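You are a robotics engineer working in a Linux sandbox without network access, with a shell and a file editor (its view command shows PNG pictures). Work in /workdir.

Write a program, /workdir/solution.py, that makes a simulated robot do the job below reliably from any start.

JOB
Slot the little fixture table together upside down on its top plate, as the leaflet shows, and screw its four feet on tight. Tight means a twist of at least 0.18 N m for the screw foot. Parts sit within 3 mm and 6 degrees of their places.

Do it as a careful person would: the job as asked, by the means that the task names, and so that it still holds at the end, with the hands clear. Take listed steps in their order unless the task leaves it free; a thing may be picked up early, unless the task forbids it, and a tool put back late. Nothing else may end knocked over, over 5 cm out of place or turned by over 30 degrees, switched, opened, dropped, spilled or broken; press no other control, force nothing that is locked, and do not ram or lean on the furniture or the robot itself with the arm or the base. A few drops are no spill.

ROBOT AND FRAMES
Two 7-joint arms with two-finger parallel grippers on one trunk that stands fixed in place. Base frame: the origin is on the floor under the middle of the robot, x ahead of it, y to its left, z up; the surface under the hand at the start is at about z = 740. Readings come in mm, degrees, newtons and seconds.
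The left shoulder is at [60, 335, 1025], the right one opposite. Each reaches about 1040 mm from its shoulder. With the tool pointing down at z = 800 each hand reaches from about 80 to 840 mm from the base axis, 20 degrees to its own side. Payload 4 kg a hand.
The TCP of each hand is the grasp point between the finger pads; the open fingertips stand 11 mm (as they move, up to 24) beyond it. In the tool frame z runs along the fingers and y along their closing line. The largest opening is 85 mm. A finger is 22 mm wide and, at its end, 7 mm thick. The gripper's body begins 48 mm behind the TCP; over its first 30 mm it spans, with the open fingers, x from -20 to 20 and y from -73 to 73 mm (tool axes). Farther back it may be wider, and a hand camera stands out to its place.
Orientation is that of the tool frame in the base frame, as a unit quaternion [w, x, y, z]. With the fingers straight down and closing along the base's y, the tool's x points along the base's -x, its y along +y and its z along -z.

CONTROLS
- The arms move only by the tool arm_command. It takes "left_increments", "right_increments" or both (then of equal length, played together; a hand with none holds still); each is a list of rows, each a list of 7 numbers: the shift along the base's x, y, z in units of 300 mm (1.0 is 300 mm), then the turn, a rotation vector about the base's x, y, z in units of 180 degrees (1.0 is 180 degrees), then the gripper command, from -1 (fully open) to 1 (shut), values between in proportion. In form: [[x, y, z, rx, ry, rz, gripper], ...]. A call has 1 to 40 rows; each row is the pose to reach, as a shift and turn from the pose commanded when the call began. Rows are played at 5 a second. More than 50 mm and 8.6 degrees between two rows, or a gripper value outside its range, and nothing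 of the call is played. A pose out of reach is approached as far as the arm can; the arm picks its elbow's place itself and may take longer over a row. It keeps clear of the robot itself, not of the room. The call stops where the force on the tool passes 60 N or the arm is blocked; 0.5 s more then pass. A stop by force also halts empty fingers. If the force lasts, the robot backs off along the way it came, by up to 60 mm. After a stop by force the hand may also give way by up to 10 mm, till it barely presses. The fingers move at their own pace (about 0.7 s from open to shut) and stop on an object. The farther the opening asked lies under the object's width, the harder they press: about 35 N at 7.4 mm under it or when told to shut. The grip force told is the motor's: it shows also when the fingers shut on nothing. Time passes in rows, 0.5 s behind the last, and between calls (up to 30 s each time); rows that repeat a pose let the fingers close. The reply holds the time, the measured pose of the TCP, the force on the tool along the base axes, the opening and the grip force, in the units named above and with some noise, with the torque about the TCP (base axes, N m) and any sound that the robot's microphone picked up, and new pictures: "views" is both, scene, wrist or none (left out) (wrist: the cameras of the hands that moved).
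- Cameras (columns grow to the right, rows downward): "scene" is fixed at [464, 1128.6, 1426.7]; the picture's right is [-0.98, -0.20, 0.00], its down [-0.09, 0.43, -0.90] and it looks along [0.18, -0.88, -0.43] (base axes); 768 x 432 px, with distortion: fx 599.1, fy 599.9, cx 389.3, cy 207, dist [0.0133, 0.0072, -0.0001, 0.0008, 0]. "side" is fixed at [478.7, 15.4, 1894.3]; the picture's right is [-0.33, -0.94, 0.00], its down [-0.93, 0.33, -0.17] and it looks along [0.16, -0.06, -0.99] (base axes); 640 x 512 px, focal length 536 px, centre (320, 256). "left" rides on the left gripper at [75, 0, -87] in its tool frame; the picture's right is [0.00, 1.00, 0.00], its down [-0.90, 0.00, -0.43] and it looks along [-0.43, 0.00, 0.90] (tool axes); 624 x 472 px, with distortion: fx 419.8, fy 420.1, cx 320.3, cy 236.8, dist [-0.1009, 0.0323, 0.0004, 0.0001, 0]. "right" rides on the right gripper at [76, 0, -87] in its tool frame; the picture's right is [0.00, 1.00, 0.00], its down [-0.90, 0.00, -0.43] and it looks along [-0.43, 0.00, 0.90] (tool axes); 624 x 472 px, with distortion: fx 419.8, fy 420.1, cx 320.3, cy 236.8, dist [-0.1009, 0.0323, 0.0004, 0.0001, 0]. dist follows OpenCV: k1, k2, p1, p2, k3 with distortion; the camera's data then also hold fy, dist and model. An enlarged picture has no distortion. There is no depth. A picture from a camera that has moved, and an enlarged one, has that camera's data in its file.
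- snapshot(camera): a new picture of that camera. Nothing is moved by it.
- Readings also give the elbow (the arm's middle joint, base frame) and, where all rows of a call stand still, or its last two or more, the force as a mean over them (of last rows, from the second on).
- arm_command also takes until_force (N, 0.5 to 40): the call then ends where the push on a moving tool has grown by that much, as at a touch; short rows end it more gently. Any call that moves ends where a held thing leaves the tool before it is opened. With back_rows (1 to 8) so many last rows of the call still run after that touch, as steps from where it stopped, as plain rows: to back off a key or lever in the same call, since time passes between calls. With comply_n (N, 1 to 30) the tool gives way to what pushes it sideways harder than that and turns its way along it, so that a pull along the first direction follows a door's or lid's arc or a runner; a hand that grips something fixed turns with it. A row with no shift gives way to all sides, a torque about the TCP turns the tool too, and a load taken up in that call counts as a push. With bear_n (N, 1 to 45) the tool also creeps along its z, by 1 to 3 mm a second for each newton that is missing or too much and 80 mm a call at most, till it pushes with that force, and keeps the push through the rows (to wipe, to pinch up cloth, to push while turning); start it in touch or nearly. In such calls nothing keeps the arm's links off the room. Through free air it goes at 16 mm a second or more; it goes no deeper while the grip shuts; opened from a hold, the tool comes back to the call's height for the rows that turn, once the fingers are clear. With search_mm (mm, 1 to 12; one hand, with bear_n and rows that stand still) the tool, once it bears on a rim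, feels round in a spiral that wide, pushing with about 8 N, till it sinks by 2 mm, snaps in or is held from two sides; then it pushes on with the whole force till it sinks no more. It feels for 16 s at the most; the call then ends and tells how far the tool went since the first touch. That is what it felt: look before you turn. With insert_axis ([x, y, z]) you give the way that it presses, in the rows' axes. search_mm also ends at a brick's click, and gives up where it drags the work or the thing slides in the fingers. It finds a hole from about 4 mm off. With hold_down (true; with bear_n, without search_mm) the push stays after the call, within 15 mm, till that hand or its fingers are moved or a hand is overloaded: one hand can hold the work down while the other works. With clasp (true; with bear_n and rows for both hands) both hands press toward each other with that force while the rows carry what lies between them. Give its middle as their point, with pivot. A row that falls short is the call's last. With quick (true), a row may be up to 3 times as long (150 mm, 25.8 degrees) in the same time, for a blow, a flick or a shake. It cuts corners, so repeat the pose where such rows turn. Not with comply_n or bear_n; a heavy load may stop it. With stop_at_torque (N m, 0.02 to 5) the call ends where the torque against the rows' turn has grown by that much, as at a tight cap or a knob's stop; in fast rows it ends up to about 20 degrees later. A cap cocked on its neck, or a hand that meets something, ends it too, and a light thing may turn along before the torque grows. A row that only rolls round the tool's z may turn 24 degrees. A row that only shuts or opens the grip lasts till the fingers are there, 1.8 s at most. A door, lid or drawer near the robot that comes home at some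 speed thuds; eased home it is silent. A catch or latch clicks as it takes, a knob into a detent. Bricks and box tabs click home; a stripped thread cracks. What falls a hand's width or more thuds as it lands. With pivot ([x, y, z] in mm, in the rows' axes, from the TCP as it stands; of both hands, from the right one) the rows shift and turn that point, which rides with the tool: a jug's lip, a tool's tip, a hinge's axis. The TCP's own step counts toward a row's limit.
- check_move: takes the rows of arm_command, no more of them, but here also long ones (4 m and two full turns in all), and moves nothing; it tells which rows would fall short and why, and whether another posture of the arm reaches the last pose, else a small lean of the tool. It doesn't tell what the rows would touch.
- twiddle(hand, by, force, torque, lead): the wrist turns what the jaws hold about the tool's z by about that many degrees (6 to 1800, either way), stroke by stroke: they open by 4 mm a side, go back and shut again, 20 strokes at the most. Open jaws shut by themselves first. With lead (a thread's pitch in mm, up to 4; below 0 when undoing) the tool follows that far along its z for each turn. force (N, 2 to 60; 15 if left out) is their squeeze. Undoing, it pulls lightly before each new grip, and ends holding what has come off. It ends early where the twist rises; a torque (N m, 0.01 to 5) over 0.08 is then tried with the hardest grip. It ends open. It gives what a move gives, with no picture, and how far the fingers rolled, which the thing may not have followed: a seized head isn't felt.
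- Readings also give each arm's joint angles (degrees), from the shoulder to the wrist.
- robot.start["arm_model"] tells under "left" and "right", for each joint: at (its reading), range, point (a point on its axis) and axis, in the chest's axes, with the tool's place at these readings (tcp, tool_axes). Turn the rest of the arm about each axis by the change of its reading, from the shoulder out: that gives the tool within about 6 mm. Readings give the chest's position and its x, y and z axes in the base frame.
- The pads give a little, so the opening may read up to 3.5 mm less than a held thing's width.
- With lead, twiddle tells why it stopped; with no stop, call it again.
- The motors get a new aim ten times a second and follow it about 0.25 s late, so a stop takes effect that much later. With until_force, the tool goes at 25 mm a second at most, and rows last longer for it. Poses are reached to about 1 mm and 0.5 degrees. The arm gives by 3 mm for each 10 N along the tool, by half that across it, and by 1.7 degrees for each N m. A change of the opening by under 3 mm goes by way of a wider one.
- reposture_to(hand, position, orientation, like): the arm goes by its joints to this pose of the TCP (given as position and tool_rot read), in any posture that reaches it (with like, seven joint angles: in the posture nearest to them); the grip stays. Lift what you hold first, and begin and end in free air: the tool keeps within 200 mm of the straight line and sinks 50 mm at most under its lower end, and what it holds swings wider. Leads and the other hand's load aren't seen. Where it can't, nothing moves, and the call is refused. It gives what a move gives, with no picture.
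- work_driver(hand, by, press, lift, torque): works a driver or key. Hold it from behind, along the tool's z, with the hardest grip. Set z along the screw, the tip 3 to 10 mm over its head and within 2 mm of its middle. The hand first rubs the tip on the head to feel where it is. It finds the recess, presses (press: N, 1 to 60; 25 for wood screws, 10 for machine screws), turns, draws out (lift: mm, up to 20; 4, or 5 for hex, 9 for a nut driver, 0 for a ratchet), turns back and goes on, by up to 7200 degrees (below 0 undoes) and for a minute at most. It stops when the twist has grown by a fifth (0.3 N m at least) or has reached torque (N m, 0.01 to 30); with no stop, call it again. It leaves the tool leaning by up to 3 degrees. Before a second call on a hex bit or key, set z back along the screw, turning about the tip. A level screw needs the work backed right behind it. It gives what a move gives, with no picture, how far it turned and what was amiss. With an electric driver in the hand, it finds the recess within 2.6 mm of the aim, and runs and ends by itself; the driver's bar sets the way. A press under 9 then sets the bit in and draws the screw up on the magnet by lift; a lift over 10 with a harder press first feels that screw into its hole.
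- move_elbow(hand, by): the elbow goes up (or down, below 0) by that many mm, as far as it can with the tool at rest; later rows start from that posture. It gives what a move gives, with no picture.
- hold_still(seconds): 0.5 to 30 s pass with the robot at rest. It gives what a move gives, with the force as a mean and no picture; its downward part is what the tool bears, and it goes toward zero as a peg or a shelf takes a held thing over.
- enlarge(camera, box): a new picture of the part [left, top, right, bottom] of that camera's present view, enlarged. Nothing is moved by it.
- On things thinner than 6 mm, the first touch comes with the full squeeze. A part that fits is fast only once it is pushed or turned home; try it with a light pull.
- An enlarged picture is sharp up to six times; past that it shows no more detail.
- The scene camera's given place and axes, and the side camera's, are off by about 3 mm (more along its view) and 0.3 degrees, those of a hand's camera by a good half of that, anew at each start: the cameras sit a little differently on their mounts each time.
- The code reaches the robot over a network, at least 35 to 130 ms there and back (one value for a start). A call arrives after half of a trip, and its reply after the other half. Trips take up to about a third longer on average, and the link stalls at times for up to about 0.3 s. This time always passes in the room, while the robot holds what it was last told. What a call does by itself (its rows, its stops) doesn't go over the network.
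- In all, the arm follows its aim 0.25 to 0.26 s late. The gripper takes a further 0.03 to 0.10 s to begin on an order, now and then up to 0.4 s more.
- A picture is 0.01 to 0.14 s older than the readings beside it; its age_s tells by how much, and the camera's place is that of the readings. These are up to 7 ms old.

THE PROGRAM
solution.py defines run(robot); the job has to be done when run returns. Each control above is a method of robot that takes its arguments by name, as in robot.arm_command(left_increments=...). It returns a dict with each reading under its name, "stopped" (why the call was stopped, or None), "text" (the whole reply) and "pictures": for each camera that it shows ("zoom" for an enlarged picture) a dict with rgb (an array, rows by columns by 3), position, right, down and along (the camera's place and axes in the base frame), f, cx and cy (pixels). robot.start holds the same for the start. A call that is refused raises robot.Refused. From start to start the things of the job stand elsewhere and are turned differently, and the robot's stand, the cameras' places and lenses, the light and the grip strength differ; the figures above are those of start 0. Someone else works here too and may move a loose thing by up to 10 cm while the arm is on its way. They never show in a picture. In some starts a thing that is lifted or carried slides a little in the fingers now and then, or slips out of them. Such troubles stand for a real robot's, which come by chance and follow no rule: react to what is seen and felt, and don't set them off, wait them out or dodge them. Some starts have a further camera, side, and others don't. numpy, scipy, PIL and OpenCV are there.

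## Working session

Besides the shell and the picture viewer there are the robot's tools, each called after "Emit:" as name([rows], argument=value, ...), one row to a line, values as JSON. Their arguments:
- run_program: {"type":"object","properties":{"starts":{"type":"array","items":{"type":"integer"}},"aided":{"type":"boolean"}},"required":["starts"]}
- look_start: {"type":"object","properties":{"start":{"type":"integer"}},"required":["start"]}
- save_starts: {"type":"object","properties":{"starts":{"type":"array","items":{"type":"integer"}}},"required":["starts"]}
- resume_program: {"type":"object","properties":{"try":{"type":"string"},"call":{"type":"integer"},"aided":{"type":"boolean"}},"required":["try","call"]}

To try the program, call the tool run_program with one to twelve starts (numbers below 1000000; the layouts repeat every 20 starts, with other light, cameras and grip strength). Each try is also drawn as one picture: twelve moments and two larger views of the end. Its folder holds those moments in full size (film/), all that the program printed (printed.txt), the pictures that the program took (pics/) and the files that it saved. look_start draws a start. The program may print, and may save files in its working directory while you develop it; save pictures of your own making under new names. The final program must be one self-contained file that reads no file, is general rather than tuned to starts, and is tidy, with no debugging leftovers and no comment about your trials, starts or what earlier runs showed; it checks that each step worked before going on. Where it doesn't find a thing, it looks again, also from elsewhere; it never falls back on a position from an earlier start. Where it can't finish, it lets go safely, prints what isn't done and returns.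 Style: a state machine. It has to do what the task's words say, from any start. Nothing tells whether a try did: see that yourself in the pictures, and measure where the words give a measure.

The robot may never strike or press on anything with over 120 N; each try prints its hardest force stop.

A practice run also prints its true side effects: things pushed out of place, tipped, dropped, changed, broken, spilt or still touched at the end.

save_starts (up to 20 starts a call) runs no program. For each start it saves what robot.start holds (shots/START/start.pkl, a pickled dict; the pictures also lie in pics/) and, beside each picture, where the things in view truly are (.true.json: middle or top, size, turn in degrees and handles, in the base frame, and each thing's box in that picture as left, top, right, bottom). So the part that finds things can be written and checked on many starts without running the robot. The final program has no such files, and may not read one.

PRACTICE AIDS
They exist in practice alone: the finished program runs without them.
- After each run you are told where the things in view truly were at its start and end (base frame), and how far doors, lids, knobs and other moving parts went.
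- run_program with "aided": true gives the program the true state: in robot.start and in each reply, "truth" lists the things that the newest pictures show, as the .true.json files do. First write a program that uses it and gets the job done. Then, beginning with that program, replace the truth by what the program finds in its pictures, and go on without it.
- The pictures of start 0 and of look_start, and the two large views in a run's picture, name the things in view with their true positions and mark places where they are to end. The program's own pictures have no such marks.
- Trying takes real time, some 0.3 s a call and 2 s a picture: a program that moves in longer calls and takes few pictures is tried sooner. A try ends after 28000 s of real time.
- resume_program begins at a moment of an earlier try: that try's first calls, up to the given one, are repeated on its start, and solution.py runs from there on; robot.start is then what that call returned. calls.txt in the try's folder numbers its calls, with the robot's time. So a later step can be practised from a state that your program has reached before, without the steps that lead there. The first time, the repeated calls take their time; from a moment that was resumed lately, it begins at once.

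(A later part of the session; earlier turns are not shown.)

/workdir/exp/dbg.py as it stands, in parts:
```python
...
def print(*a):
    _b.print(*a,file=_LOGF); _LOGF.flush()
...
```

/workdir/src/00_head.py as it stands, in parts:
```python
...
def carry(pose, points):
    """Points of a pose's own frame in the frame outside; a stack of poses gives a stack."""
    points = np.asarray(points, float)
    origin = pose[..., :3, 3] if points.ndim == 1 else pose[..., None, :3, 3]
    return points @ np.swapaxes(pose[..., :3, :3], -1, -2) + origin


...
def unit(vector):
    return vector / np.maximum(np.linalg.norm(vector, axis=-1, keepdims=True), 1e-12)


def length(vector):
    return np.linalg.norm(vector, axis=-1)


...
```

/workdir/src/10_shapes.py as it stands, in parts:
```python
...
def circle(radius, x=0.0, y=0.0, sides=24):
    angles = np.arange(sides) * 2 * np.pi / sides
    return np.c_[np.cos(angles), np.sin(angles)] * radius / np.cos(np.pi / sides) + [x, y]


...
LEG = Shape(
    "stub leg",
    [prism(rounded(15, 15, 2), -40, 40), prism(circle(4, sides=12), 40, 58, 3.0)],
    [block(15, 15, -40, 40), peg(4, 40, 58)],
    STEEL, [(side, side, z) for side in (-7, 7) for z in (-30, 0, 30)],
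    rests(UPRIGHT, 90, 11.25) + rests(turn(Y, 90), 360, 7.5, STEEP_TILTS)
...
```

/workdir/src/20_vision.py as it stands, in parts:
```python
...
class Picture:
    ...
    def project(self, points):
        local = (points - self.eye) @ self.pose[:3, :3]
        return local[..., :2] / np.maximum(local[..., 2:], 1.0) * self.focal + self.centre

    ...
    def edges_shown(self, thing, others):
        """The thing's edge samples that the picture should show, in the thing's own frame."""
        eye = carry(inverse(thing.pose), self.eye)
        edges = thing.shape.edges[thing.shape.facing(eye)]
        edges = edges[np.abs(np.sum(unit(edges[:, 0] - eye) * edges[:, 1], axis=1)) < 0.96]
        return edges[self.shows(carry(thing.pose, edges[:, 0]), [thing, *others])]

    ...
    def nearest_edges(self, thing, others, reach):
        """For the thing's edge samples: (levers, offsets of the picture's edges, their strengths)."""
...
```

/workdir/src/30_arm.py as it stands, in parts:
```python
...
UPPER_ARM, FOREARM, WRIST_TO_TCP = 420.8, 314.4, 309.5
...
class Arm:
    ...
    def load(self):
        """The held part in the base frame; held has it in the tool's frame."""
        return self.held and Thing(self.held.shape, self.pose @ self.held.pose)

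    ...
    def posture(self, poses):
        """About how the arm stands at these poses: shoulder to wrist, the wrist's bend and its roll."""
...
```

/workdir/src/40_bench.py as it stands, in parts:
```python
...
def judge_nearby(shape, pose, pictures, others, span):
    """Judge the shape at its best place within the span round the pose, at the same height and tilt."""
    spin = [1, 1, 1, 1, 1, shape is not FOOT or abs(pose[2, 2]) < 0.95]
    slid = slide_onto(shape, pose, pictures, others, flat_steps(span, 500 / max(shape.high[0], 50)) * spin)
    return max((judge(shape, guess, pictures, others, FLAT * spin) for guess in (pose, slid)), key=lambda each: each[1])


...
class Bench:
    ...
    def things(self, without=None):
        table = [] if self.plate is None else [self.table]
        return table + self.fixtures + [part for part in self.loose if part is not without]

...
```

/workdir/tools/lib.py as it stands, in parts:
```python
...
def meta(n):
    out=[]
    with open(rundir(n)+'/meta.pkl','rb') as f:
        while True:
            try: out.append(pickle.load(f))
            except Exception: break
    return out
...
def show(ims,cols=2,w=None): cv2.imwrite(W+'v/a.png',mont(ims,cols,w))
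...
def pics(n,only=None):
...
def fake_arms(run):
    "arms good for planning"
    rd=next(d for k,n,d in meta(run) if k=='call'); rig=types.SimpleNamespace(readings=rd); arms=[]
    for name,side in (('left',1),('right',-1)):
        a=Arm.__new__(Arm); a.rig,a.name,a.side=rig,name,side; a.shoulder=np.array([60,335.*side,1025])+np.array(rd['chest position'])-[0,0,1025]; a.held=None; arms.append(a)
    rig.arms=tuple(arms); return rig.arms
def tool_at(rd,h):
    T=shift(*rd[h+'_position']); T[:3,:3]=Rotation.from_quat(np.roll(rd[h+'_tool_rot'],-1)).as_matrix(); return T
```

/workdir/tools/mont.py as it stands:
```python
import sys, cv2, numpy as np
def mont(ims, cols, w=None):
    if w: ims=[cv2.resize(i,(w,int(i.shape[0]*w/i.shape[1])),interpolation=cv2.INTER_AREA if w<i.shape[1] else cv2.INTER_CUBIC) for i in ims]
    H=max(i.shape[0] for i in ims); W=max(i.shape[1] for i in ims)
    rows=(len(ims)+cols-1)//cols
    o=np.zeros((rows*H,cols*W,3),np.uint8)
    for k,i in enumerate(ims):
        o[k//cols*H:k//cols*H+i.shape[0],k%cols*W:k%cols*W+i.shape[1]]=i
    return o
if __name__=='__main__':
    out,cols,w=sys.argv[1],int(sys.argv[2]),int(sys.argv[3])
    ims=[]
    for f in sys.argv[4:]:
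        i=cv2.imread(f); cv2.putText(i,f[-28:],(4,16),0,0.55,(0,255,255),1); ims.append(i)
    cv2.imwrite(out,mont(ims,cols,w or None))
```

```bash
cd /workdir && sed -n 260,500p src/60_job.py; cat exp/dbg.py
```

```text
        arm = self.mover.nearer_arm(bench.plate[:3, 3])
        ready = bench.plate @ shift(-10) @ touch
        self.mover.park(arm.other)
        self.mover.travel(arm, raised(ready, 60), WIDEST)
        if arm.move(ready, pace=5, until_force=8):
            raise Setback("the hand met something on its way down to push the table")
        goal = self.home @ touch
        stopped = arm.move(bench.plate @ touch, goal, pace=5, until_force=40)
        for _ in range(MOST_ATTEMPTS):
            lag = step_between(arm.pose, goal) * [1, 1, 0, 0, 0, 1]
            if stopped or length(lag) < 1:
                break
            stopped = arm.move(nudged(arm.aim, 0.8 * lag), pace=3, until_force=30)
        bench.plate = nudged(self.home, step_between(goal, arm.pose) * [1, 1, 0, 0, 0, 1])
        self.home = bench.plate
        arm.move(bench.plate @ shift(-10) @ touch, pace=8)
        arm.lift(120)
        return self.finish

    # ------------------------------------------------------------ moving the parts

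    def fetch(self):
        """Go to the chosen part, see that it is still there, and pick it up."""
        part, arm, grasp = self.planner.part, self.transfer.arm, self.transfer.grasp
        self.trouble_spot, expected = part.middle, part.pose
        self.mover.travel(arm, arm.within_reach(part.pose @ grasp.pose @ BACKED_OFF), grasp.opening)
        if not self.bench.follow_part(part, [arm.picture()]):
            raise Setback(f"the {part.shape.name} is no longer where it was seen")
        if length(step_between(expected, part.pose)) > 4:
            return self.choose
        self.bench.loose.remove(part)
        self.take(arm, part, grasp, grasp.thin)
        arm.lift(45)
        return self.deliver

    def take(self, arm, part, grasp, feel):
        """Shut the hand on the part; with feel, as low as the ground beside it allows."""
        tool = part.pose @ grasp.pose
        self.bench.mishaps.append(tool)
        arm.trim(0.5)
        stopped = arm.move(tool @ shift(z=-40), tool @ shift(z=6 * grasp.thin), pace=5, until_force=4 if feel else 9)
        if stopped and carry(inverse(tool), arm.pose[:3, 3])[2] < -4:
            raise Setback(f"the {arm.name} hand met something on its way to the {part.shape.name}")
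        if stopped:
            arm.move(arm.aim @ shift(z=finger_reach(grasp.opening) - finger_reach(grasp.width)))
        arm.grip(0)
        arm.grasp = grasp
        if not -max(2.0, grasp.width / 8) < arm.width - grasp.width < (3 if grasp.square else 10):
            arm.let_go()
            raise Setback(f"the {arm.name} hand has not got hold of the {part.shape.name}")
        self.bench.mishaps.pop()
        arm.held = Thing(part.shape, inverse(grasp.pose))
        arm.held.pose[::2, 3] = (inverse(arm.pose) @ part.pose)[::2, 3]

    def hand_over(self):
        """Pass the part to the other hand."""
        giver, taker, grasp = self.carrier, self.carrier.other, self.transfer.second
        self.mover.travel(giver, self.transfer.meeting @ giver.grasp.pose)
        self.mover.travel(taker, self.transfer.meeting @ grasp.pose @ BACKED_OFF, grasp.opening + 10)
        self.measure_hold(giver, [taker.picture(), giver.picture()])
        self.take(taker, giver.load, grasp, False)
        giver.let_go()
        self.mover.park(giver)
        return self.deliver

    def set_down(self):
        """Leave the part at its rest on the bench."""
        arm = self.carrier
        part, tool = Thing(arm.held.shape, self.transfer.rest), self.transfer.rest @ inverse(arm.held.pose)
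        self.mover.travel(arm, arm.within_reach(raised(tool, HOVER + 5)))
        arm.move(arm.within_reach(raised(tool, -HOVER)), pace=4, until_force=5)
        self.bench.loose.append(part)
        self.trouble_spot = part.middle
        arm.let_go()
        if not self.bench.follow_part(part, [arm.picture()], 16.0):
            raise Setback(f"the {part.shape.name} did not stay as it was set down")
        return self.choose

    # ------------------------------------------------------------ fitting the parts

    def line_up(self, arm, place, keep_out=()):
        """Hold the part just over where it enters its place on the plate, going by both cameras."""
        bench, entry = self.bench, HANDLING[arm.held.shape].entry
        self.mover.travel(arm, arm.within_reach(raised(bench.plate @ place, entry + HOVER) @ inverse(arm.held.pose)))
        self.mover.watch(arm, arm.load, [Thing(shape, arm.pose) for shape in keep_out])
        for _ in range(MOST_ATTEMPTS):
            pictures = self.side_pictures(arm, arm.load)
            if not bench.follow_table(pictures, [arm.load]):
                raise Setback("the table is no longer where it was")
            self.measure_hold(arm, pictures)
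            over = raised(bench.plate @ place, entry + 6)
            if length(step_between(arm.load.pose, over)[:5]) < 2:
                break
            arm.move(over @ inverse(arm.held.pose), pace=6)
            arm.trim(0.5)
        return bench.plate @ place @ inverse(arm.held.pose)

    def slot_in(self):
        """Lower the part into its seat, feeling for the way in where it catches, and let go."""
        arm, bench = self.carrier, self.bench
        shape = arm.held.shape
        entry = HANDLING[shape].entry
        place = min(turns_of(shape, SEATS[self.seat].pose), key=lambda way: (
            arm.strain(bench.plate @ way @ arm.grasp.pose)
            + 100 * (not has_room(arm.grasp, bench.plate @ way, bench.things()))))
        for _ in range(MOST_ATTEMPTS):
            tool = self.line_up(arm, place)
            arm.move(raised(tool, entry + 3), raised(tool, -6), pace=2.5, until_force=8)
            if self.is_home(arm, place):
                return self.release
            arm.play([arm.aim] * 2, bear_n=11, search_mm=3, insert_axis=[0, 0, -1])
            if self.is_home(arm, place):
                return self.release
            arm.aim = arm.pose
            arm.lift(entry + HOVER - rise(arm.load, bench.plate @ place))
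            arm.trim()
        raise Setback(f"the {shape.name} does not go into its seat")

    def is_home(self, arm, place):
        """Whether the hand's height and the pictures agree that the held part is down in its seat."""
        if rise(arm.load, self.bench.plate @ place) > 4.5:
            return False
        pictures = self.side_pictures(arm, arm.load)
        return self.bench.follow_table(pictures, [arm.load]) and self.bench.is_seated(self.seat, pictures)

    def release(self):
        """Let go of the seated part and see that it stays."""
        arm = self.carrier
        part = arm.load
        self.trouble_spot = part.middle
        self.bench.filled |= {self.seat}
        arm.let_go()
        if not self.bench.is_seated(self.seat, self.side_pictures(arm, part)):
            self.bench.filled -= {self.seat}
            self.bench.loose.append(part)
            raise Setback(f"the {part.shape.name} did not stay in its seat")
        return self.choose

    def start_thread(self):
        """Set the foot on its stud and give it the first stroke."""
        arm, bench = self.carrier, self.bench
        entry = HANDLING[FOOT].entry
        for attempt in range(MOST_ATTEMPTS):
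            places = np.array([SEATS[self.seat].pose @ turn(Z, yaw) for yaw in range(0, 360, 10)])
            place = places[wound_back(arm, bench.plate @ places @ inverse(arm.held.pose))]
            tool = self.line_up(arm, place, [TURNING_HAND])
            goal = bench.plate @ place
            arm.move(raised(tool, entry + 3), raised(tool, entry - 8), pace=2.5, until_force=5)
            if attempt:
                arm.play([arm.aim] * 2, bear_n=5, search_mm=3)
                arm.aim = arm.pose
            arm.play(stroke(raised(arm.aim, -3), goal[:3, 3], STROKE), stop_at_torque=0.15)
            self.measure_hold(arm, self.side_pictures(arm, arm.load))
            off = step_between(goal, arm.load.pose)
            if length(off[:2]) < 3 and off[2] < entry - 2:
                bench.filled |= {self.seat}
                self.slack_foot = self.seat
                arm.let_go()
                return self.tighten
            arm.lift(HOVER)
            arm.trim()
        raise Setback("the screw foot does not take on its stud")

    def tighten(self):
        """Screw the foot down, stroke by stroke, till it is tight."""
        foot = Thing(FOOT, self.bench.plate @ SEATS[self.slack_foot].pose)
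        self.trouble_spot = foot.middle
        tools = np.array([foot.pose @ shift(z=finger_reach(34) - 4) @ turn(Z, yaw) @ DOWN for yaw in range(0, 360, 10)])
        arm = min(self.arms, key=lambda each: each.strain(tools).min() + length(each.aim[:3, 3] - foot.middle) / 30)
        start = tools[wound_back(arm, tools)]
        self.mover.travel(arm, arm.within_reach(start @ BACKED_OFF), 46)
        start = start @ turn(Z, -STROKE / 2 - arm.roll)
        if arm.move(raised(start, 25), start, pace=6, until_force=9):
            raise Setback("the hand met something on its way to the screw foot")
        self.mover.watch(arm, foot, [Thing(TURNING_HAND, start)])
        for _ in range(MOST_STROKES):
            arm.grip(0)
            if arm.width < 28:
                break
            if arm.play(stroke(start, foot.middle, STROKE), stop_at_torque=0.12) and self.pull_tight(arm):
                break
            arm.opening = 46
            turned = heading(inverse(start @ turn(Z, STROKE / 2)) @ arm.aim) + STROKE / 2
            arm.play([arm.aim] + stroke(start, foot.middle, turned)[::-1])
        tight = arm.reading("torque")[2] > TIGHT
        arm.grip(52)
        arm.lift(50)
        if not (tight and self.bench.is_seated(self.slack_foot, self.side_pictures(arm, foot))):
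            raise Setback("the screw foot has not come down tight")
        self.slack_foot = None
        return self.choose

    @staticmethod
    def pull_tight(arm):
        """Turn on by small steps; tells whether the twist has reached and kept its measure."""
        firm = 0
        for _ in range(18):
            arm.play([arm.aim @ turn(Z, 0.6 if firm else 3.0)] * 3)
            firm = firm + 1 if arm.reading("torque")[2] > TIGHT else 0
            if firm == 2:
                return True
        return False

    # ------------------------------------------------------------ setbacks and the end

    def recover(self):
        """Free the hands after a setback, then look again."""
        if self.setbacks > MOST_SETBACKS:
            return self.finish
        for arm in self.arms:
            arm.trim()
            if arm.opening == 0 and not arm.held:
                self.trouble_spot = np.r_[arm.pose[:2, 3], BENCH_HEIGHT + 20]
                arm.grip(min(arm.width + 18, WIDEST))
            if not arm.held and clearance(arm.skin(), arm.pose, self.mover.obstacles(arm))[0] < 10:
                arm.move(arm.within_reach(arm.aim @ BACKED_OFF), pace=12)
        if self.carrier:
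            self.put_away()
        return self.survey

    def put_away(self):
        """Set the held part down anywhere that is free."""
        arm = self.carrier
        if clearance(arm.skin(), arm.pose, self.bench.things())[0] < 10:
            arm.lift(45)
        self.transfer = self.planner.by_the_bench(self.planner.hold_of(arm), 10 * REGRASP_COST)
        if self.transfer is None:
            raise Setback(f"there is no place for the {arm.held.shape.name}")
        self.set_down()

    def finish(self):
        """Leave the hands empty and clear of the work."""
        if self.carrier:
            self.put_away()
        for arm in self.arms:
            self.mover.park(arm)


def run(robot):
    Job(robot).run()


# ================= development only
import pickle as _pickle, time as _time, builtins as _b, traceback as _tb, os as _os, resource as _res
np.set_printoptions(suppress=True, precision=1, linewidth=200)
_T0=_time.time(); _LOGF=open('log.txt','w'); _N=[2]; _META=open('meta.pkl','wb'); _J=[None]; _TRUTH=[None]
def print(*a):
    _b.print(*a,file=_LOGF); _LOGF.flush()
def pp(T):
    t=angle_between(T[:3,2],Z)
    return '[%.1f %.1f %.1f y%.0f'%(*T[:3,3],heading(T))+(' t%.0f>%.0f]'%(t,np.degrees(np.arctan2(T[1,2],T[0,2]))) if t>.5 else ']')
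def _dump(*a): _pickle.dump(a,_META); _META.flush()
def _wrap(owner,name):
    def deco(f):
        old=getattr(owner,name)
        def new(*a,**k): return f(old,*a,**k)
        new.__name__=name; setattr(owner,name,new)
    return deco
@_wrap(Rig,'call')
def _(old,self,control,**a):
    _N[0]+=1; s=old(self,control,**a); r=self.readings
    h=a.get('hand') or ('left' if 'left_increments' in a else 'right')
    extra=[l[:260].replace("; the commanded pose now lies on the row's line, as far along as the tool got",'').replace('the force on the tool changed by as much as was asked','touch').replace('; the commanded pose is now the measured one','') for l in r['text'].split('\n') if not l.startswith(('left_','right_','chest','t:','truth')) and 'joints allow' not in l]
    o={k:(len(v) if 'incr' in k else v) for k,v in a.items() if k not in('hand','position','orientation','like','insert_axis')}
    A=self.arms[h=='right']
    print('   #%d'%_N[0],h[0],'t%.0f'%r['t'],' '.join('%s=%s'%('n' if 'incr' in k else k[:6],v) for k,v in o.items()),np.array(r[h+'_position']),'F',np.rint(r[h+'_force']).astype(int),'Tz',r[h+'_torque'][2],'w',r[h+'_grip_width'],'J',np.rint(r[h+'_joint angles']).astype(int),'%d'%(A.posture(A.pose)[2]*A.side),*extra)
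    _dump('call',_N[0],{k:v for k,v in r.items() if k not in('pictures','text')})
    return s
@_wrap(Arm,'picture')
def _(old,self,*a,**k):
    _N[0]+=1; p=old(self,*a,**k)
    if p is None: return p
    p.n=_N[0]
    cv2.imwrite('p%d.jpg'%p.n,p.rgb[:,:,::-1],[cv2.IMWRITE_JPEG_QUALITY,96,cv2.IMWRITE_JPEG_SAMPLING_FACTOR,0x111111])
    _dump('pic',p.n,dict(arm=self.name,f=p.focal,cx=p.centre[0]+.5,cy=p.centre[1]+.5,pose=p.pose,wood=self.wood,hands=[(a.width,a.pose) for a in (self,self.other)],world=_world(),truth=_TRUTH[0]))
    print('   #%d'%p.n,self.name[0],'picture')
    return p
def _world():
    j=_J[0]; b=j.bench; t=lambda L:[(x.shape.name,x.pose) for x in L]
    return dict(plate=b.plate,filled=b.filled,fixtures=t(b.fixtures),loose=t(b.loose),loads=t([a.load for a in j.arms if a.held]))
def _state(name):
    @_wrap(Job,name)
    def _(old,self):
        _J[0]=self
        print('STATE',name,'#%d'%_N[0],'seat',self.seat,'t%.0f real%.0f cpu%.0f mem%d'%(self.rig.readings['t'],_time.time()-_T0,_time.process_time(),_res.getrusage(0).ru_maxrss/1000))
        _dump('state',_N[0],dict(name=name,world=_world(),ground=self.bench.inland.astype(np.float16) if name=='choose' else None,home=self.home,slack=self.slack_foot,arms=[(a.mount,a.wood,a.opening,a.aim) for a in self.arms],spot=self.trouble_spot))
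        if _stop(self,name): raise SystemExit
        r=old(self)
        if name=='survey':
            for t in self.bench.things(): print('  thing',t.shape.name,pp(t.pose))
        if name in('choose','deliver') and self.transfer and r.__name__ in('fetch','set_down','hand_over'):
            t=self.transfer; P=self.planner.part
            print('  PLAN',P.shape.name,pp(P.pose),t.arm.name,'grasp',pp(t.grasp.pose),'c%.1f'%t.grasp.cost,'rest '+pp(t.rest) if t.rest is not None else 'MEET '+pp(t.meeting) if t.meeting is not None else 'seat')
        return r
for _n in 'survey choose deliver draw_near push_back fetch hand_over set_down slot_in release start_thread tighten recover finish'.split(): _state(_n)
_S=[]
_fit=fit
def fit(*a,**k):
    r=_fit(*a,**k); _S.append(r); return r
def _sup(): return ' '.join('%.2f'%s for _,s in _S[-6:])
@_wrap(Bench,'follow_table')
def _(old,self,*a,**k):
    _S.clear(); p=self.plate; r=old(self,*a,**k); print('  table',r,_sup(),pp(self.plate) if r else '',step_between(p,self.plate)[[0,1,5]] if p is not None else ''); return r
@_wrap(Bench,'follow_part')
def _(old,self,part,*a,**k):
    _S.clear(); p=part.pose; r=old(self,part,*a,**k); print('  part',part.shape.name,r,_sup(),step_between(p,part.pose)); return r
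@_wrap(Bench,'is_seated')
def _(old,self,n,*a,**k):
    _S.clear(); r=old(self,n,*a,**k); print('  seated',n,r,_sup(),step_between(self.plate@SEATS[n].pose,_S[-1][0]) if _S else ''); return r
@_wrap(Job,'measure_hold')
def _(old,self,arm,*a,**k):
    _S.clear(); p=arm.held.pose
    try: old(self,arm,*a,**k)
    finally: print('  hold',_sup(),step_between(p,arm.held.pose))
@_wrap(Job,'align_cameras')
def _(old,self,*a,**k):
    m=[x.mount for x in self.arms]; r=old(self,*a,**k); print('  mounts',*[np.round(step_between(p,x.mount),2).tolist() for p,x in zip(m,self.arms)],pp(self.bench.plate)); return r
def _stop(job,name): return False
def _prepare(job): pass
def run(robot):
    class Spy:
        def __getattr__(s,n): return getattr(robot,n)
        def enlarge(s,**k):
            r=robot.enlarge(**k); _TRUTH[0]=r.get('truth'); return r
    j=None
    try:
        j=Job(Spy()); _J[0]=j; _prepare(j); j.run()
    except SystemExit: pass
    except Exception: print(_tb.format_exc()); _b.print(_tb.format_exc()[-600:])
    _b.print('filled',len(j.bench.filled),'setbacks',j.setbacks,'t',j.rig.readings['t'],'real %.0f cpu %.0f'%(_time.time()-_T0,_time.process_time()))
_search=search; _op=opacity; _ju=judge; _C=[]
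def judge(*a,**k):
    r=_ju(*a,**k); _C.append([*r]); return r
def opacity(*a):
    r=_op(*a); _C[-1].append(r); return r
_st=steadiness
def steadiness(*a):
    r=_st(*a); _C[-1][2]*=r; return r
def search(shape,*a,**k):
    _C.clear(); L=_search(shape,*a,**k); C=[c for c in _C if len(c)==3]
    g=sorted([c for c in C if all(length(c[0][:3,3]-p.middle)>25 for p in L)],key=lambda c:-c[1]*c[2])[:2]
    print('  SEARCH',shape.name,*['%s %.2f'%(pp(p.pose),max([0]+[c[1]*c[2] for c in C if length(c[0][:3,3]-p.middle)<25])) for p in L],'| next',*['(%d %d %.2f*%.2f)'%(*c[0][:2,3],c[1],c[2]) for c in g]); return L
MOST_SETBACKS=7
```

```bash
cd /workdir && cat tools/e.py tools/b.sh tools/sum tools/at; ls runs | tail -12; cat tools/lib.py
```

```text
import re,sys
def sub(f,a,b,n=1):
    p='/workdir/'+('src/'+f if '/' not in f else f); import glob; p=glob.glob(p+'*')[0]; s=open(p).read()
    assert s.count(a)>=1,(f,a)
    assert n==0 or s.count(a)==n,(f,a,s.count(a))
    open(p,'w').write(s.replace(a,b))
def between(f,a,z,b):
    "replace from a up to (not including) z"
    import glob; p=glob.glob('/workdir/src/'+f+'*')[0]; s=open(p).read()
    assert s.count(a)==1,(f,a,s.count(a)); i=s.index(a); j=s.index(z,i+1) if z else len(s)
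    open(p,'w').write(s[:i]+b+s[j:])
#!/bin/bash
cd /workdir; cat src/*.py exp/dbg.py "$@" > solution.py
#!/usr/bin/env python3
"sum RUN [START..]: setbacks with the plan before and the searches after"
import sys,glob,re
for d in sorted(glob.glob('/workdir/runs/%03d_*'%int(sys.argv[1]))) if sys.argv[1].isdigit() else sys.argv[1:2]:
    if sys.argv[2:] and d.split('start')[-1] not in sys.argv[2:]: continue
    print('==',d.split('/')[-1]); plan=n='';last=''; S=[]
    for l in open(d+'/log.txt'):
        l=re.sub(r'(\d)\.\d(?=[ \]])',r'\1',l.strip())
        if l.startswith('#'): n=l.split()[0]
        if l.startswith('SEARCH'): S=[s for s in S if s[:12]!=l[:12]]+[l]
        if l.startswith('STATE choose'):
            if last:
                for s in S: print('    ',s[:170])
            S=[]
        if l.startswith('PLAN'):
            plan=l
            if 'MEET' in l and st=='deliver': print('  ',l[:150]); plan=''
        if l.startswith('STATE'): st=l.split()[1]
        if re.search('Setback|Not done|Error|File |WARN|out of reach|reposture|heard',l):
            if plan and 'Setback' in l: print('  ',plan[:150]); plan=''
            if l!=last: print(n,st,l[:110] if l[0]!='#' else l.split(']')[-1][:100])
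            last=l
#!/bin/bash
# at RUN START from to : log lines between these calls
awk -v a=$3 -v b=$4 '/^ +#[0-9]+/{n=substr($1,2)+0} n>=a&&n<=b' /workdir/runs/$(printf %03d $1)_start$2/log.txt | grep -v "picture$\|  thing\|STATE" | sed 's/  */ /g;s/\[ /[/g;s/ hand out of reach, approached as far as the arm can/ OOR/' | cut -c1-${5:-200}
020_start1
020_start13
020_start19
020_start6
021_start0
021_start10
021_start11
021_start12
021_start17
021_start3
021_start7
021_start9
import pickle,sys,os,glob,json,time,types
W='/workdir/'
for f in sorted(glob.glob(W+'src/*.py')): exec(compile(open(f).read(),f,'exec'))
np.set_printoptions(suppress=True, precision=2, linewidth=200)
sys.path.insert(0,W+'tools')
from mont import mont
SH={s.name:s for s in (LONG_RIB,CROSS_RIB,LEG,BAR,FOOT,LONG_RACK,CROSS_RACK,LEAFLET)}
def rundir(n): return glob.glob(W+'runs/%03d_*'%n)[0] if isinstance(n,int) else W+'runs/%03d_start%d'%n if isinstance(n,tuple) else n
def meta(n):
    out=[]
    with open(rundir(n)+'/meta.pkl','rb') as f:
        while True:
            try: out.append(pickle.load(f))
            except Exception: break
    return out
def pp(T): return '[%.1f %.1f %.1f y%.1f z%s]'%(*T[:3,3],heading(T),np.round(T[:3,2],2).tolist())
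def drawn(pic,things,others=(),scale=1,colour=(0,0,255)):
    im=cv2.resize(pic.rgb[:,:,::-1],None,fx=scale,fy=scale,interpolation=cv2.INTER_CUBIC)
    for t in things:
        e=pic.edges_shown(t,[o for o in [*things,*others] if o is not t])
        for u in pic.project(carry(t.pose,e[:,0])): cv2.circle(im,tuple(np.rint((u+.5)*scale-.5).astype(int)),0 if scale==1 else 1,colour,-1)
    return im
def show(ims,cols=2,w=None): cv2.imwrite(W+'v/a.png',mont(ims,cols,w))
def bench_of(w):
    b=Bench(); t=lambda L:[Thing(SH[n],p) for n,p in L]
    b.plate,b.filled,b.fixtures,b.loose,b.loads=w['plate'],w['filled'],t(w['fixtures']),t(w['loose']),t(w['loads']); return b
def pics(n,only=None):
    "pictures; mount and wood are those of the last picture loaded of each arm"
    out={}; arms={s:types.SimpleNamespace(name=s,mount=None,wood=WOOD_RGB) for s in ('left','right')}
    arms['left'].other,arms['right'].other=arms['right'],arms['left']
    for kind,k,d in meta(n):
        if kind=='pic' and (only is None or k in only):
            a=arms[d['arm']]; (a.width,a.pose),(w,p)=d['hands']; a.other.hand=Thing(hand_shape(w),p); a.mount=inverse(a.pose)@d['pose']; a.wood=d.get('wood',WOOD_RGB)
            d['rgb']=cv2.imread(rundir(n)+'/p%d.jpg'%k)[:,:,::-1].copy()
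            p=out[k]=Picture(d,a); p.n=k; p.truth=d.get('truth')
            if 'world' in d: p.bench=bench_of(d['world'])
    return out
PAL=np.array([[80,0,80],[90,140,190],[60,160,40],[0,0,220],[0,0,0],[130,130,130],[255,255,255],[180,255,255]],np.uint8)
def truth(start): return json.load(open(W+'shots/%d/pics/000_scene.true.json'%(start%20)))['things']
def fake_arms(run):
    "arms good for planning"
    rd=next(d for k,n,d in meta(run) if k=='call'); rig=types.SimpleNamespace(readings=rd); arms=[]
    for name,side in (('left',1),('right',-1)):
        a=Arm.__new__(Arm); a.rig,a.name,a.side=rig,name,side; a.shoulder=np.array([60,335.*side,1025])+np.array(rd['chest position'])-[0,0,1025]; a.held=None; arms.append(a)
    rig.arms=tuple(arms); return rig.arms
def tool_at(rd,h):
    T=shift(*rd[h+'_position']); T[:3,:3]=Rotation.from_quat(np.roll(rd[h+'_tool_rot'],-1)).as_matrix(); return T
```

```bash
cd /workdir && tools/sum 021 9 7 11 | cut -c1-220 | head -120
```

```text
== 021_start11
   PLAN screw foot [602 -230 752 y29 t10>119] right grasp [3 2 19 y30 t156>-150] c1 rest [588 -556 750 y-30]
#73 fetch Setback: the screw foot is no longer where it was seen.
     SEARCH stub leg [856 69 755 y-99 t90>-62] 0.66 [858 7 755 y47 t90>-28] 0.53 | next (917 -653 0.43*1.00) (1012 -315 0.25*1.00)
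     SEARCH screw foot [602 -229 750 y31] 0.62 | next (722 -556 0.76*0.99) (639 -525 0.42*0.59)
   PLAN screw foot [602 -230 750 y31] right grasp [3 5 18 y60 t144>-120] c2 rest [588 -556 750 y-15]
#124 choose Setback: no hand can take the stub leg.
     SEARCH stub leg [856 69 755 y77 t90>-62] 0.69 [858 8 755 y173 t90>-28] 0.57 | next (880 20 0.33*0.76) (571 196 0.42*0.51)
     SEARCH stub leg [856 68 755 y-176 t90>-62] 0.69 [858 8 755 y137 t90>-27] 0.62 | next (568 171 0.41*0.58) (879 23 0.33*0.70)
     SEARCH stub leg [855 69 755 y-90 t90>-62] 0.65 [858 7 755 y167 t92>-28] 0.57 | next (1011 -337 0.27*1.00) (1011 -322 0.27*1.00)
     SEARCH stub leg [855 69 755 y144 t90>-61] 0.72 [859 7 755 y-28 t90>-28] 0.61 | next (568 211 0.49*0.57) (567 191 0.56*0.50)
     SEARCH stub leg [856 69 755 y-58 t90>-62] 0.70 [858 7 755 y-62 t90>-28] 0.58 | next (801 -656 0.42*0.80) (879 23 0.34*0.72)
     SEARCH stub leg [856 68 755 y-76 t90>-62] 0.67 [858 7 755 y-48 t89>-28] 0.60 | next (1015 -303 0.43*1.00) (1012 -346 0.37*1.00)
#318 finish Not done: 4 x long rib not fitted.
#318 finish Not done: 5 x cross rib not fitted.
#318 finish Not done: 4 x stub leg not fitted.
#318 finish Not done: 2 x tie bar not fitted.
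#318 finish Not done: 4 x screw foot not fitted.
== 021_start7
#15 survey  103 right hand out of reach, approached as far as the arm can: row 11 (row 11: joint 6, 7 at its en
#16 survey  105 right hand out of reach, approached as far as the arm can: row 2 (row 2: joint 6, 7 at its end 
#41 survey Setback: the left hand does not get where it should.
     SEARCH stub leg [684 258 792 y-5] 0.76 [617 293 792 y71] 0.74 [894 -55 780 y7] 0.73 [550 203 780 y79] 0.70 | next (845 120 0.41*0.45) (827 124 0.46*0.38)
     SEARCH screw foot [637 -572 750 y59] 0.83 | next (996 -708 0.27*1.00) (919 -529 0.40*0.56)
   PLAN stub leg [684 259 792 y-5] left grasp [0 0 31 y0 t180>0] c0 seat
#500 fetch Setback: the stub leg is no longer where it was seen.
   PLAN stub leg [684 258 792 y-6] left grasp [0 0 31 y0 t180>0] c0 seat
   PLAN stub leg [684 258 792 y-7] left grasp [0 0 31 y0 t180>0] c0 seat
   PLAN screw foot [673 -495 762 y61] right grasp [0 0 16 y-60 t180>120] c0 seat
#705 fetch Setback: the screw foot slipped out of the right hand.
#707 finish Not done: 4 x screw foot not fitted.
== 021_start9
   PLAN long rib [683 253 778 y1] left grasp [-1 0 21 y0 t170>0] c0 seat
#140 slot_in Setback: the right hand does not get where it should.
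#140 recover Setback: there is no place for the long rib.
#140 finish Not done: 3 x long rib not fitted.
#140 finish Not done: 5 x cross rib not fitted.
#140 finish Not done: 4 x stub leg not fitted.
#140 finish Not done: 2 x tie bar not fitted.
#140 finish Not done: 4 x screw foot not fitted.
```

```bash
cd /workdir && tools/at 21 9 126 140 230; echo; tools/at 21 7 3 41 260
```

```text
 seated 0 True 0.80 [0.4 -0.3 -0.2 0.1 0.1 -0. ]
 PLAN long rib [683.6 253.4 778.0 y1] left grasp [-1.9 0.0 21.8 y0 t170>0] c0.2 seat
 #128 l t324 n=17 [672.1 252.1 857.4] F [0 1 0] Tz -0.01 w 22.1 J [14 44 12 77 -9 49 -2] -30
 part long rib True 0.97 0.97 [-0.2 -0. 0. -0. 0. 0.1]
 #130 l t327 until_=9 n=13 [681.4 253.6 799. ] F [0 1 0] Tz 0.02 w 22.1 J [13 50 10 77 -10 44 -1] -31
 #131 l t328 n=2 [681.2 253.5 798.8] F [-1 -1 0] Tz 0.03 w 4.0 J [13 50 10 77 -10 44 -1] -31
 #132 l t330 n=5 [681. 253.6 843.4] F [0 0 -3] Tz -0.05 w 4.0 J [13 47 11 75 -9 49 -2] -29
 #133 r t339 n=37 [400.2 -500.2 999.9] F [0 0 0] Tz -0.03 w 85.2 J [-41 14 -17 100 4 67 22] 4
 #134 l t343 n=20 [686.3 -6.2 810.5] F [2 0 -3] Tz -0.02 w 4.0 J [21 66 -13 39 3 70 64] 59
 #135 r t351 n=35 [548.6 -56.2 890.1] F [0 0 0] Tz 0.01 w 85.2 J [83 49 66 129 38 -33 130] 65
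 #136 r t355 n=14 [548.7 -55.5 1039.8] F [0 0 0] Tz -0.02 w 85.2 J [75 15 45 118 57 7 129] 105
 #137 r t360 [400.1 -499.7 1040.2] F [-1 0 0] Tz -0.01 w 85.2 J [-28 11 -2 96 0 73 27] 6
 #138 r t368 n=35 [548.2 -53.8 891.1] F [0 0 1] Tz 0.0 w 85.2 J [81 46 62 129 32 -31 137] 65
 #139 r t372 n=14 [548.3 -55.8 1039. ] F [1 0 0] Tz -0.01 w 85.2 J [80 16 51 118 48 4 137] 104
 #140 r t378 [400.1 -500.3 1039.9] F [0 0 0] Tz -0.02 w 85.2 J [-29 11 -3 96 0 73 26] 5
Setback: the right hand does not get where it should.
Setback: there is no place for the long rib.
Setback: there is no place for the long rib.
Setback: there is no place for the long rib.
Setback: there is no place for the long rib.
Setback: there is no place for the long rib.
Setback: there is no place for the long rib.
Setback: there is no place for the long rib.
Setback: there is no place for the long rib.
Not done: 3 x long rib not fitted.
Not done: 5 x cross rib not fitted.
Not done: 4 x stub leg not fitted.
Not done: 2 x tie bar not fitted.
Not done: 4 x screw foot not fitted.

 #3 l t7 n=29 [538.2 521.3 1070. ] F [0 0 1] Tz 0.02 w 85.1 J [-28 14 0 90 -12 57 33] 10
 #5 l t9 n=9 [529.7 313.4 1068.3] F [0 1 0] Tz 0.0 w 85.1 J [-4 7 -7 99 3 52 -4] -27
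 #7 l t12 n=9 [556.3 99.4 1066.8] F [0 0 0] Tz 0.0 w 85.1 J [23 20 -12 83 18 60 -40] -54
 #9 l t14 n=7 [676.5 101.2 1042.6] F [1 1 -1] Tz -0.02 w 85.1 J [25 27 -5 83 30 40 -47] -63
 #11 l t17 n=9 [678. 313. 1043.5] F [-1 0 0] Tz -0.03 w 85.1 J [-10 21 -17 94 17 30 -16] -38
 #13 l t19 n=9 [676.8 521.3 1041. ] F [0 0 1] Tz -0.02 w 85.1 J [-43 29 -30 86 3 34 19] 7
 #15 r t22 n=29 [519.8 -426.5 1020.7] F [-1 0 0] Tz 0.01 w 85.4 J [28 68 123 92 -72 117 -176] 103 right OOR: row 11 (row 11: joint 6, 7 at its end (1 is at the shoulder); short by 3.0 mm and 3.0 degrees)
 #16 r t24 n=3 [517.6 -426.8 1030.3] F [0 1 0] Tz 0.0 w 85.4 J [28 67 123 92 -72 118 -175] 105 right OOR: row 2 (row 2: joint 6, 7 at its end (1 is at the shoulder); short by 11.0 mm and 0.0 degrees)
 #17 r t34 [400.1 -500. 1039.8] F [0 0 0] Tz 0.03 w 85.4 J [-29 11 -2 96 0 74 26] 6
 #18 r t37 n=8 [539.8 -517.1 1072.4] F [0 0 0] Tz 0.03 w 85.4 J [-30 14 -4 89 -10 57 31] 9
 #20 r t39 n=9 [535.4 -310.3 1070.7] F [1 0 0] Tz -0.01 w 85.4 J [-6 8 -10 97 4 53 -6] -27
 #22 r t42 n=9 [561.3 -101.1 1067.8] F [-1 0 0] Tz 0.01 w 85.4 J [19 21 -16 82 21 61 -41] -53
 #24 r t44 n=7 [674.4 -100.7 1046. ] F [-1 -1 0] Tz -0.01 w 85.4 J [22 28 -9 82 33 42 -48] -62
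 #26 r t47 n=9 [675. -311.1 1043.6] F [1 1 0] Tz -0.02 w 85.4 J [-10 21 -18 94 18 30 -17] -38
 #28 r t49 n=9 [674.5 -517.7 1043.8] F [0 1 1] Tz 0.04 w 85.4 J [-44 28 -32 86 5 34 17] 7
 table True 0.86 [749.9 -111.1 746.0 y-0] 
 #30 l t58 n=18 [717.1 -48.4 962.1] F [0 1 0] Tz 0.0 w 85.1 J [12 63 -46 32 23 74 70] 75
 #32 l t61 n=9 [691.6 -106.2 863.4] F [0 0 -1] Tz 0.04 w 85.1 J [32 61 -25 51 46 56 42] 42
 #34 l t65 n=16 [669.5 -119.1 957.7] F [-1 1 0] Tz -0.03 w 85.1 J [39 53 -12 47 33 62 -34] -38
 #36 l t68 n=8 [623.1 -94. 854.9] F [0 0 0] Tz -0.04 w 85.1 J [80 60 51 96 53 -1 -94] -112
 #37 l t72 n=17 [622.9 -97.1 1039.9] F [0 0 0] Tz -0.01 w 85.1 J [65 34 23 86 47 28 -64] -81
 #38 l t78 [399.8 500.6 1039.9] F [1 0 2] Tz 0.02 w 85.1 J [-30 11 -4 96 0 74 26] 6
 #39 l t82 n=20 [624.1 -98.8 856. ] F [0 0 0] Tz 0.0 w 85.1 J [80 60 50 95 37 0 -78] -111
 #40 l t86 n=17 [622.9 -96.5 1041.1] F [-1 0 0] Tz 0.02 w 85.1 J [69 35 30 86 41 26 -60] -81
 #41 l t93 [399.7 500.7 1039.8] F [1 -1 0] Tz -0.01 w 85.1 J [-29 11 -2 95 0 74 26] 6
Setback: the left hand does not get where it should.
```

```bash
cd /workdir && cat > /tmp/sw.py <<'E'
exec(open('/workdir/tools/lib.py').read())
R=[]
for d in sorted(glob.glob(W+'runs/02[01]_*')):
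    arms=fake_arms(d); last={}; st=''
    for k,n,r in meta(d):
        if k=='state': st=r['name']
        if k!='call': continue
        for a in arms:
            T=tool_at(r,a.name); J=np.array(r[a.name+'_joint angles'])
            if a.name in last and np.abs(J-last[a.name]).max()<6: continue
            last[a.name]=J
            s,b,ro=a.posture(T)
            span=T[:3,3]-WRIST_TO_TCP*T[:3,2]-a.shoulder; out=unit(np.cross(Z,span)); up=np.cross(unit(span),out)
            e=np.array(r[a.name+'_elbow'])-a.shoulder
            sw=np.degrees(np.arctan2(e@out*a.side,e@up))
            R.append((int(d.split('start')[1]),n,a.side,s,b,ro*a.side,sw,np.degrees(np.arctan2(span[1]*a.side,span[0])),np.degrees(np.arcsin(span[2]/s)),*J))
R=np.array(R); np.save('/tmp/sw.npy',R); np.set_printoptions(precision=0)
print(len(R)); print('start n side stretch bend roll swivel az el J')
R=R[R[:,1]>17]
print(np.percentile(R[:,6],[0,1,5,25,50,75,95,99,100]))
bad=R[np.argsort(R[:,14])][:30]; print(bad)
E
python3 /tmp/sw.py
```

```text
4476
start n side stretch bend roll swivel az el J
[-69. -50. -42.   3.  19.  35.  54.  74. 100.]
[[   9.  135.   -1.  342.   48.   66.  -44.  -40.   11.   83.   49.   66.  129.   38.  -33.  130.]
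 [   9.  138.   -1.  343.   48.   65.  -40.  -40.   11.   81.   46.   62.  129.   32.  -31.  137.]
 [  12.  222.    1.  388.   61.   85.  -14.  -56.    6.   72.   40.   24.  120.  -58.  -28. -120.]
 [  12.  223.    1.  433.   58.  115.  -13.  -56.   27.   81.   21.   34.  111. -109.  -24.  -57.]
 [   1.  439.   -1.  438.   47.  103.  -52.  -52.   12.   94.   54.   71.  111.   59.  -22.  121.]
 [   1.  440.   -1.  472.   45.  125.  -42.  -52.   24.   96.   40.   72.  104.  108.  -16.   83.]
 [  19.  150.    1.  411.   58.   89.  -51.  -52.    6.   92.   58.   66.  116.   38.  -15.  133.]
 [  12.  126.    1.  410.   57.   89.  -48.  -52.    6.   91.   57.   63.  116.   31.  -15.  141.]
 [  10.  134.    1.  414.   57.   89.  -49.  -52.    5.   91.   57.   63.  116.   32.  -15.  139.]
 [   0.  124.    1.  441.   59.   91.  -57.  -58.    5.   98.   64.   70.  110.   66.  -14.   97.]
 [   7.  144.    1.  507.   52. -112.  -42.  -51.    2.   80.   60.   52.   96.   60.   -2. -101.]
 [   7.   75.    1.  507.   53. -113.  -42.  -52.    1.   80.   60.   51.   96.   37.   -1.  -79.]
 [   7.   36.    1.  508.   52. -112.  -41.  -51.    2.   80.   60.   51.   96.   53.   -1.  -94.]
 [   7.  108.    1.  510.   52. -112.  -41.  -51.    2.   80.   60.   51.   96.   49.   -1.  -90.]
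 [   7.   72.    1.  509.   53. -112.  -41.  -51.    2.   80.   60.   51.   96.   58.   -1.  -99.]
 [   7.  147.    1.  510.   52. -112.  -40.  -51.    2.   80.   59.   50.   96.   32.   -0.  -73.]
 [   7.  111.    1.  512.   52. -112.  -40.  -51.    1.   79.   60.   50.   95.   35.   -0.  -76.]
 [   7.   39.    1.  512.   52. -112.  -40.  -51.    2.   80.   60.   50.   95.   37.    0.  -78.]
 [   9.  139.   -1.  396.   40.  104.  -15.  -40.   32.   80.   16.   51.  118.   48.    4.  137.]
 [   9.  136.   -1.  399.   40.  105.  -12.  -40.   32.   75.   15.   45.  118.   57.    7.  129.]
 [  12.  127.    1.  452.   54.  119.  -25.  -52.   26.   89.   28.   53.  108.   44.   12.  148.]
 [  10.  135.    1.  455.   54.  119.  -24.  -52.   26.   87.   28.   52.  107.   45.   13.  148.]
 [  19.  151.    1.  453.   55.  119.  -23.  -52.   26.   86.   27.   50.  107.   50.   14.  143.]
 [  12.  855.   -1.  382.   38.  -38.   -5.   11.   15.   -4.   29.   11.  120.   15.   20.    8.]
 [  12.  149.   -1.  440.   39. -105.   49.   15.    1.  -49.   64.  -57.  106.  -31.   21. -135.]
 [   7.  180.    1.  508.   52. -112.  -12.  -51.    2.   62.   50.   17.   95.   99.   23. -125.]
 [   7.   76.    1.  546.   54.  -82.  -18.  -51.   21.   70.   35.   31.   87.   40.   25.  -60.]
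 [   1.  442.   -1.  440.   47.  105.   -2.  -52.   13.   55.   34.    5.  109.  117.   25.   87.]
 [   6.  111.   -1.  586.   39.  -79.   -1.  -32.    2.   33.   57.    3.   76.   30.   25.  -57.]
 [   7.  112.    1.  547.   54.  -81.  -17.  -51.   22.   69.   35.   30.   87.   41.   25.  -59.]]
```

```bash
cd /workdir && cat > /tmp/sw2.py <<'E'
import numpy as np
R=np.load('/tmp/sw.npy'); R=R[R[:,1]>17]
s,b,ro,sw,az,el=R[:,3:9].T; j6=R[:,14]; j7=R[:,15]
h=s*np.cos(np.radians(el)); x=60+h*np.cos(np.radians(az)); y=335+h*np.sin(np.radians(az)); d=np.hypot(x,y)
for lo in range(250,900,50):
    m=(d>=lo)&(d<lo+50)
    if m.any(): print(lo,m.sum(),'j6<15:',(j6[m]<15).sum(),'j6-b',np.percentile((j6-b)[m],[0,10,50,90]).round(),'sw',np.percentile(sw[m],[0,50,100]).round())
print(np.percentile((j7-ro)[j6>15],[0,.1,1,5,50,95,99,99.9,100]).round(), np.percentile(abs(j7),[90,99,100]), np.percentile(abs(R[:,13]),[90,99,100]))
E
python3 /tmp/sw2.py
```

```text
250 21 j6<15: 3 j6-b [-89. -73.  -7.   6.] sw [-57.  16.  42.]
300 31 j6<15: 12 j6-b [-81. -73. -31.   3.] sw [-52. -15.  40.]
350 36 j6<15: 8 j6-b [-54. -53. -25.   4.] sw [-42. -12.  44.]
400 138 j6<15: 0 j6-b [-40. -10.  -0.  12.] sw [-37.  24.  59.]
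450 286 j6<15: 0 j6-b [-28.  -8.  -0.   5.] sw [-34.  24.  77.]
500 452 j6<15: 0 j6-b [-43.  -8.  -1.  10.] sw [-69.  19.  66.]
550 705 j6<15: 0 j6-b [-20.  -6.   0.  12.] sw [-68.  16.  77.]
600 644 j6<15: 0 j6-b [-26.  -5.  -3.   7.] sw [-41.  11.  95.]
650 701 j6<15: 0 j6-b [-29.  -4.   1.   8.] sw [-54.  22. 100.]
700 768 j6<15: 0 j6-b [-31.  -3.   2.  10.] sw [-61.  23.  92.]
750 278 j6<15: 0 j6-b [-27.  -3.   0.  11.] sw [-38.  23.  89.]
800 144 j6<15: 0 j6-b [-15.  -3.  -0.   4.] sw [-41.  19.  99.]
850 103 j6<15: 0 j6-b [-8. -2.  1.  5.] sw [-42.  30.  85.]
[-95. -75. -29. -19.   3.  34.  59.  66.  73.] [ 94.03  119.833 148.5  ] [ 57.     84.794 142.3  ]
```

```bash
cd /workdir && for d in runs/02[01]_*; do awk -v d=${d##*start} '/^STATE/{st=$2} /^ +#[0-9]+/{n=$1} /^  part/&&st!="survey"{m=($5>$6?$5:$6); if($4=="False"||m<0.62) printf "%s%s %s %s %s %s %s | ", d,n,st,$3,$4,$5,$6}' $d/log.txt; done; echo; python3 -c "
import pickle
for s in range(20):
    d=pickle.load(open('shots/%d/start.pkl'%s,'rb')); print(s,[[round(x) for x in d[h+'_joint angles']][2:] for h in ('left','right')],d['left_position'][2],d['right_position'][2],end=' | ')"
```

```text
1#336 fetch leg True 0.57 0.60 | 1#338 fetch leg True 0.59 0.59 | 1#360 fetch leg False 0.58 0.58 | 1#395 fetch leg False 0.60 0.60 | 1#705 set_down foot True 0.60 0.61 | 1#772 fetch foot True 0.60 0.60 | 1#810 fetch foot True 0.56 0.56 | 1#846 fetch foot True 0.54 0.52 | 1#882 fetch foot True 0.53 0.53 | 1#918 fetch foot True 0.51 0.51 | 1#954 fetch foot True 0.55 0.55 | 1#989 fetch foot True 0.56 0.56 | 1#1025 fetch foot True 0.50 0.50 | 1#1061 fetch foot True 0.52 0.52 | 1#1097 fetch foot True 0.53 0.53 | 1#1136 fetch foot True 0.54 0.54 | 1#1172 fetch foot True 0.53 0.53 | 1#1207 fetch foot True 0.51 0.52 | 1#1243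 fetch foot True 0.54 0.54 | 1#1279 fetch foot True 0.54 0.54 | 1#1315 fetch foot True 0.54 0.54 | 1#1351 fetch foot True 0.56 0.56 | 1#1387 fetch foot True 0.53 0.53 | 1#1423 fetch foot True 0.55 0.55 | 1#1459 fetch foot True 0.58 0.58 | 1#1495 fetch foot True 0.55 0.55 | 1#1531 fetch foot True 0.53 0.53 | 1#1567 fetch foot True 0.58 0.58 | 13#298 fetch leg True 0.55 0.55 | 13#323 fetch leg True 0.59 0.59 | 13#368 fetch leg True 0.56 0.56 | 13#506 fetch foot False 0.04 0.05 | 13#540 fetch foot True 0.61 0.61 | 13#548 set_down foot True 0.59 0.52 | 19#53 set_down foot True 0.59 0.59 | 19#73 set_down rib False 0.15 0.55 | 19#344 fetch leg False 0.64 0.64 | 19#440 fetch leg True 0.61 0.61 | 6#54 set_down leg False 0.50 0.50 | 6#338 fetch leg True 0.55 0.52 | 6#340 fetch leg True 0.53 0.52 | 6#361 fetch leg True 0.60 0.60 | 6#437 fetch leg True 0.34 0.52 | 6#479 fetch leg True 0.54 0.61 | 6#481 fetch leg True 0.51 0.42 | 6#519 fetch leg True 0.39 0.54 | 6#521 fetch leg True 0.56 0.58 | 6#523 fetch leg True 0.56 0.59 | 0#529 fetch foot True 0.59 0.59 | 10#79 set_down leg True 0.58 0.59 | 10#89 set_down leg True 0.56 0.57 | 10#320 fetch leg True 0.58 0.56 | 10#343 fetch leg True 0.56 0.58 | 10#385 fetch leg True 0.55 0.55 | 10#658 fetch foot False 0.74 0.74 | 10#692 fetch foot False 0.72 0.72 | 10#726 fetch foot False 0.71 0.71 | 10#760 fetch foot False 0.75 0.75 | 10#794 fetch foot False 0.74 0.74 | 10#828 fetch foot False 0.77 0.77 | 11#73 fetch foot False 0.61 0.61 | 11#116 fetch foot True 0.50 0.50 | 12#379 fetch leg True 0.59 0.59 | 12#524 fetch leg True 0.61 0.28 | 12#860 fetch foot True 0.57 0.56 | 17#379 fetch leg False 0.60 0.60 | 3#145 set_down leg True 0.58 0.58 | 7#208 set_down leg True 0.55 0.56 | 7#500 fetch leg False 0.59 0.59 | 7#534 fetch leg False 0.62 0.62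 | 7#568 fetch leg False 0.54 0.54 | 7#602 fetch leg True 0.60 0.60 | 
0 [[-30, 81, 9, 83, 145], [-57, 86, 28, 76, 150]] 1081.7 998.5 | 1 [[-39, 88, 14, 75, 156], [11, 78, -4, 80, -138]] 1027.6 1045.3 | 2 [[-35, 86, 16, 72, 150], [-82, 88, 36, 86, 137]] 995.1 1043.3 | 3 [[-42, 85, 18, 75, 149], [-40, 75, 21, 79, 142]] 1009.8 1014.7 | 4 [[-30, 83, 12, 77, 155], [-49, 77, 23, 82, 143]] 1035.8 1040.7 | 5 [[-36, 86, 16, 73, 151], [-61, 84, 29, 80, 140]] 1007.5 1017.6 | 6 [[-8, 83, 3, 72, -135], [-36, 76, 19, 78, 143]] 1002.8 1010.2 | 7 [[37, 82, -16, 78, -134], [76, 91, -37, 80, -140]] 1023.0 990.5 | 8 [[-37, 87, 11, 78, 144], [-72, 81, 30, 88, 141]] 1054.3 1067.2 | 9 [[-73, 89, 39, 80, 131], [-44, 82, 24, 74, 141]] 989.9 984.0 | 10 [[-33, 77, 19, 74, 142], [-75, 85, 35, 85, 136]] 979.7 1036.8 | 11 [[-41, 85, 21, 72, 144], [-56, 91, 27, 72, 143]] 978.1 986.5 | 12 [[-31, 83, 11, 79, 140], [-87, 93, 40, 85, 135]] 1048.4 1022.8 | 13 [[-48, 80, 18, 83, 151], [-52, 92, 23, 72, 147]] 1064.8 992.0 | 14 [[-41, 81, 16, 81, 136], [71, 85, -39, 81, -142]] 1053.5 978.3 | 15 [[6, 97, -1, 78, -136], [-57, 85, 31, 76, 147]] 1066.7 983.3 | 16 [[-71, 83, 32, 86, 138], [-53, 79, 24, 82, 143]] 1045.6 1039.5 | 17 [[-36, 84, 15, 76, 152], [-62, 83, 29, 81, 140]] 1020.6 1029.6 | 18 [[-38, 72, 20, 81, 142], [-84, 90, 37, 86, 137]] 1024.8 1039.6 | 19 [[-22, 80, 9, 79, 140], [-78, 84, 32, 89, 141]] 1041.6 1068.9 | 
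```

```bash
cd /workdir && cat > /tmp/lg.py <<'E'
exec(open('/workdir/tools/lib.py').read())
ims=[]
for run,n in (((21,7),500),((21,10),343),((21,12),379),((21,3),145),((20,13),298),((20,6),338)):
    p=pics(run,[n])[n]; b=p.bench
    t=min([x for x in b.loose if x.shape is LEG],key=lambda x:length(x.middle-carry(p.tool,[0,0,58])))
    pose,s=judge_nearby(LEG,t.pose,[p],b.things(t),12); t.pose=pose
    e=p.edges_shown(t,b.things(t)); _,o,st=p.nearest_edges(t,b.things(t),.8)
    k=3; im=cv2.resize(p.rgb[:,:,::-1],None,fx=k,fy=k,interpolation=cv2.INTER_CUBIC)
    U=(p.project(carry(t.pose,e[:,0]))+.5)*k-.5
    for u,w in zip(U,st): cv2.circle(im,tuple(np.rint(u).astype(int)),2,(0,int(255*w),int(255*(1-w))),-1)
    c=np.rint((U.min(0)+U.max(0))/2).astype(int); im=cv2.getRectSubPix(im,(500,640),tuple(map(float,c))); ims.append(im)
show(ims,3)
E
python3 /tmp/lg.py
```

```text
(no output)
```

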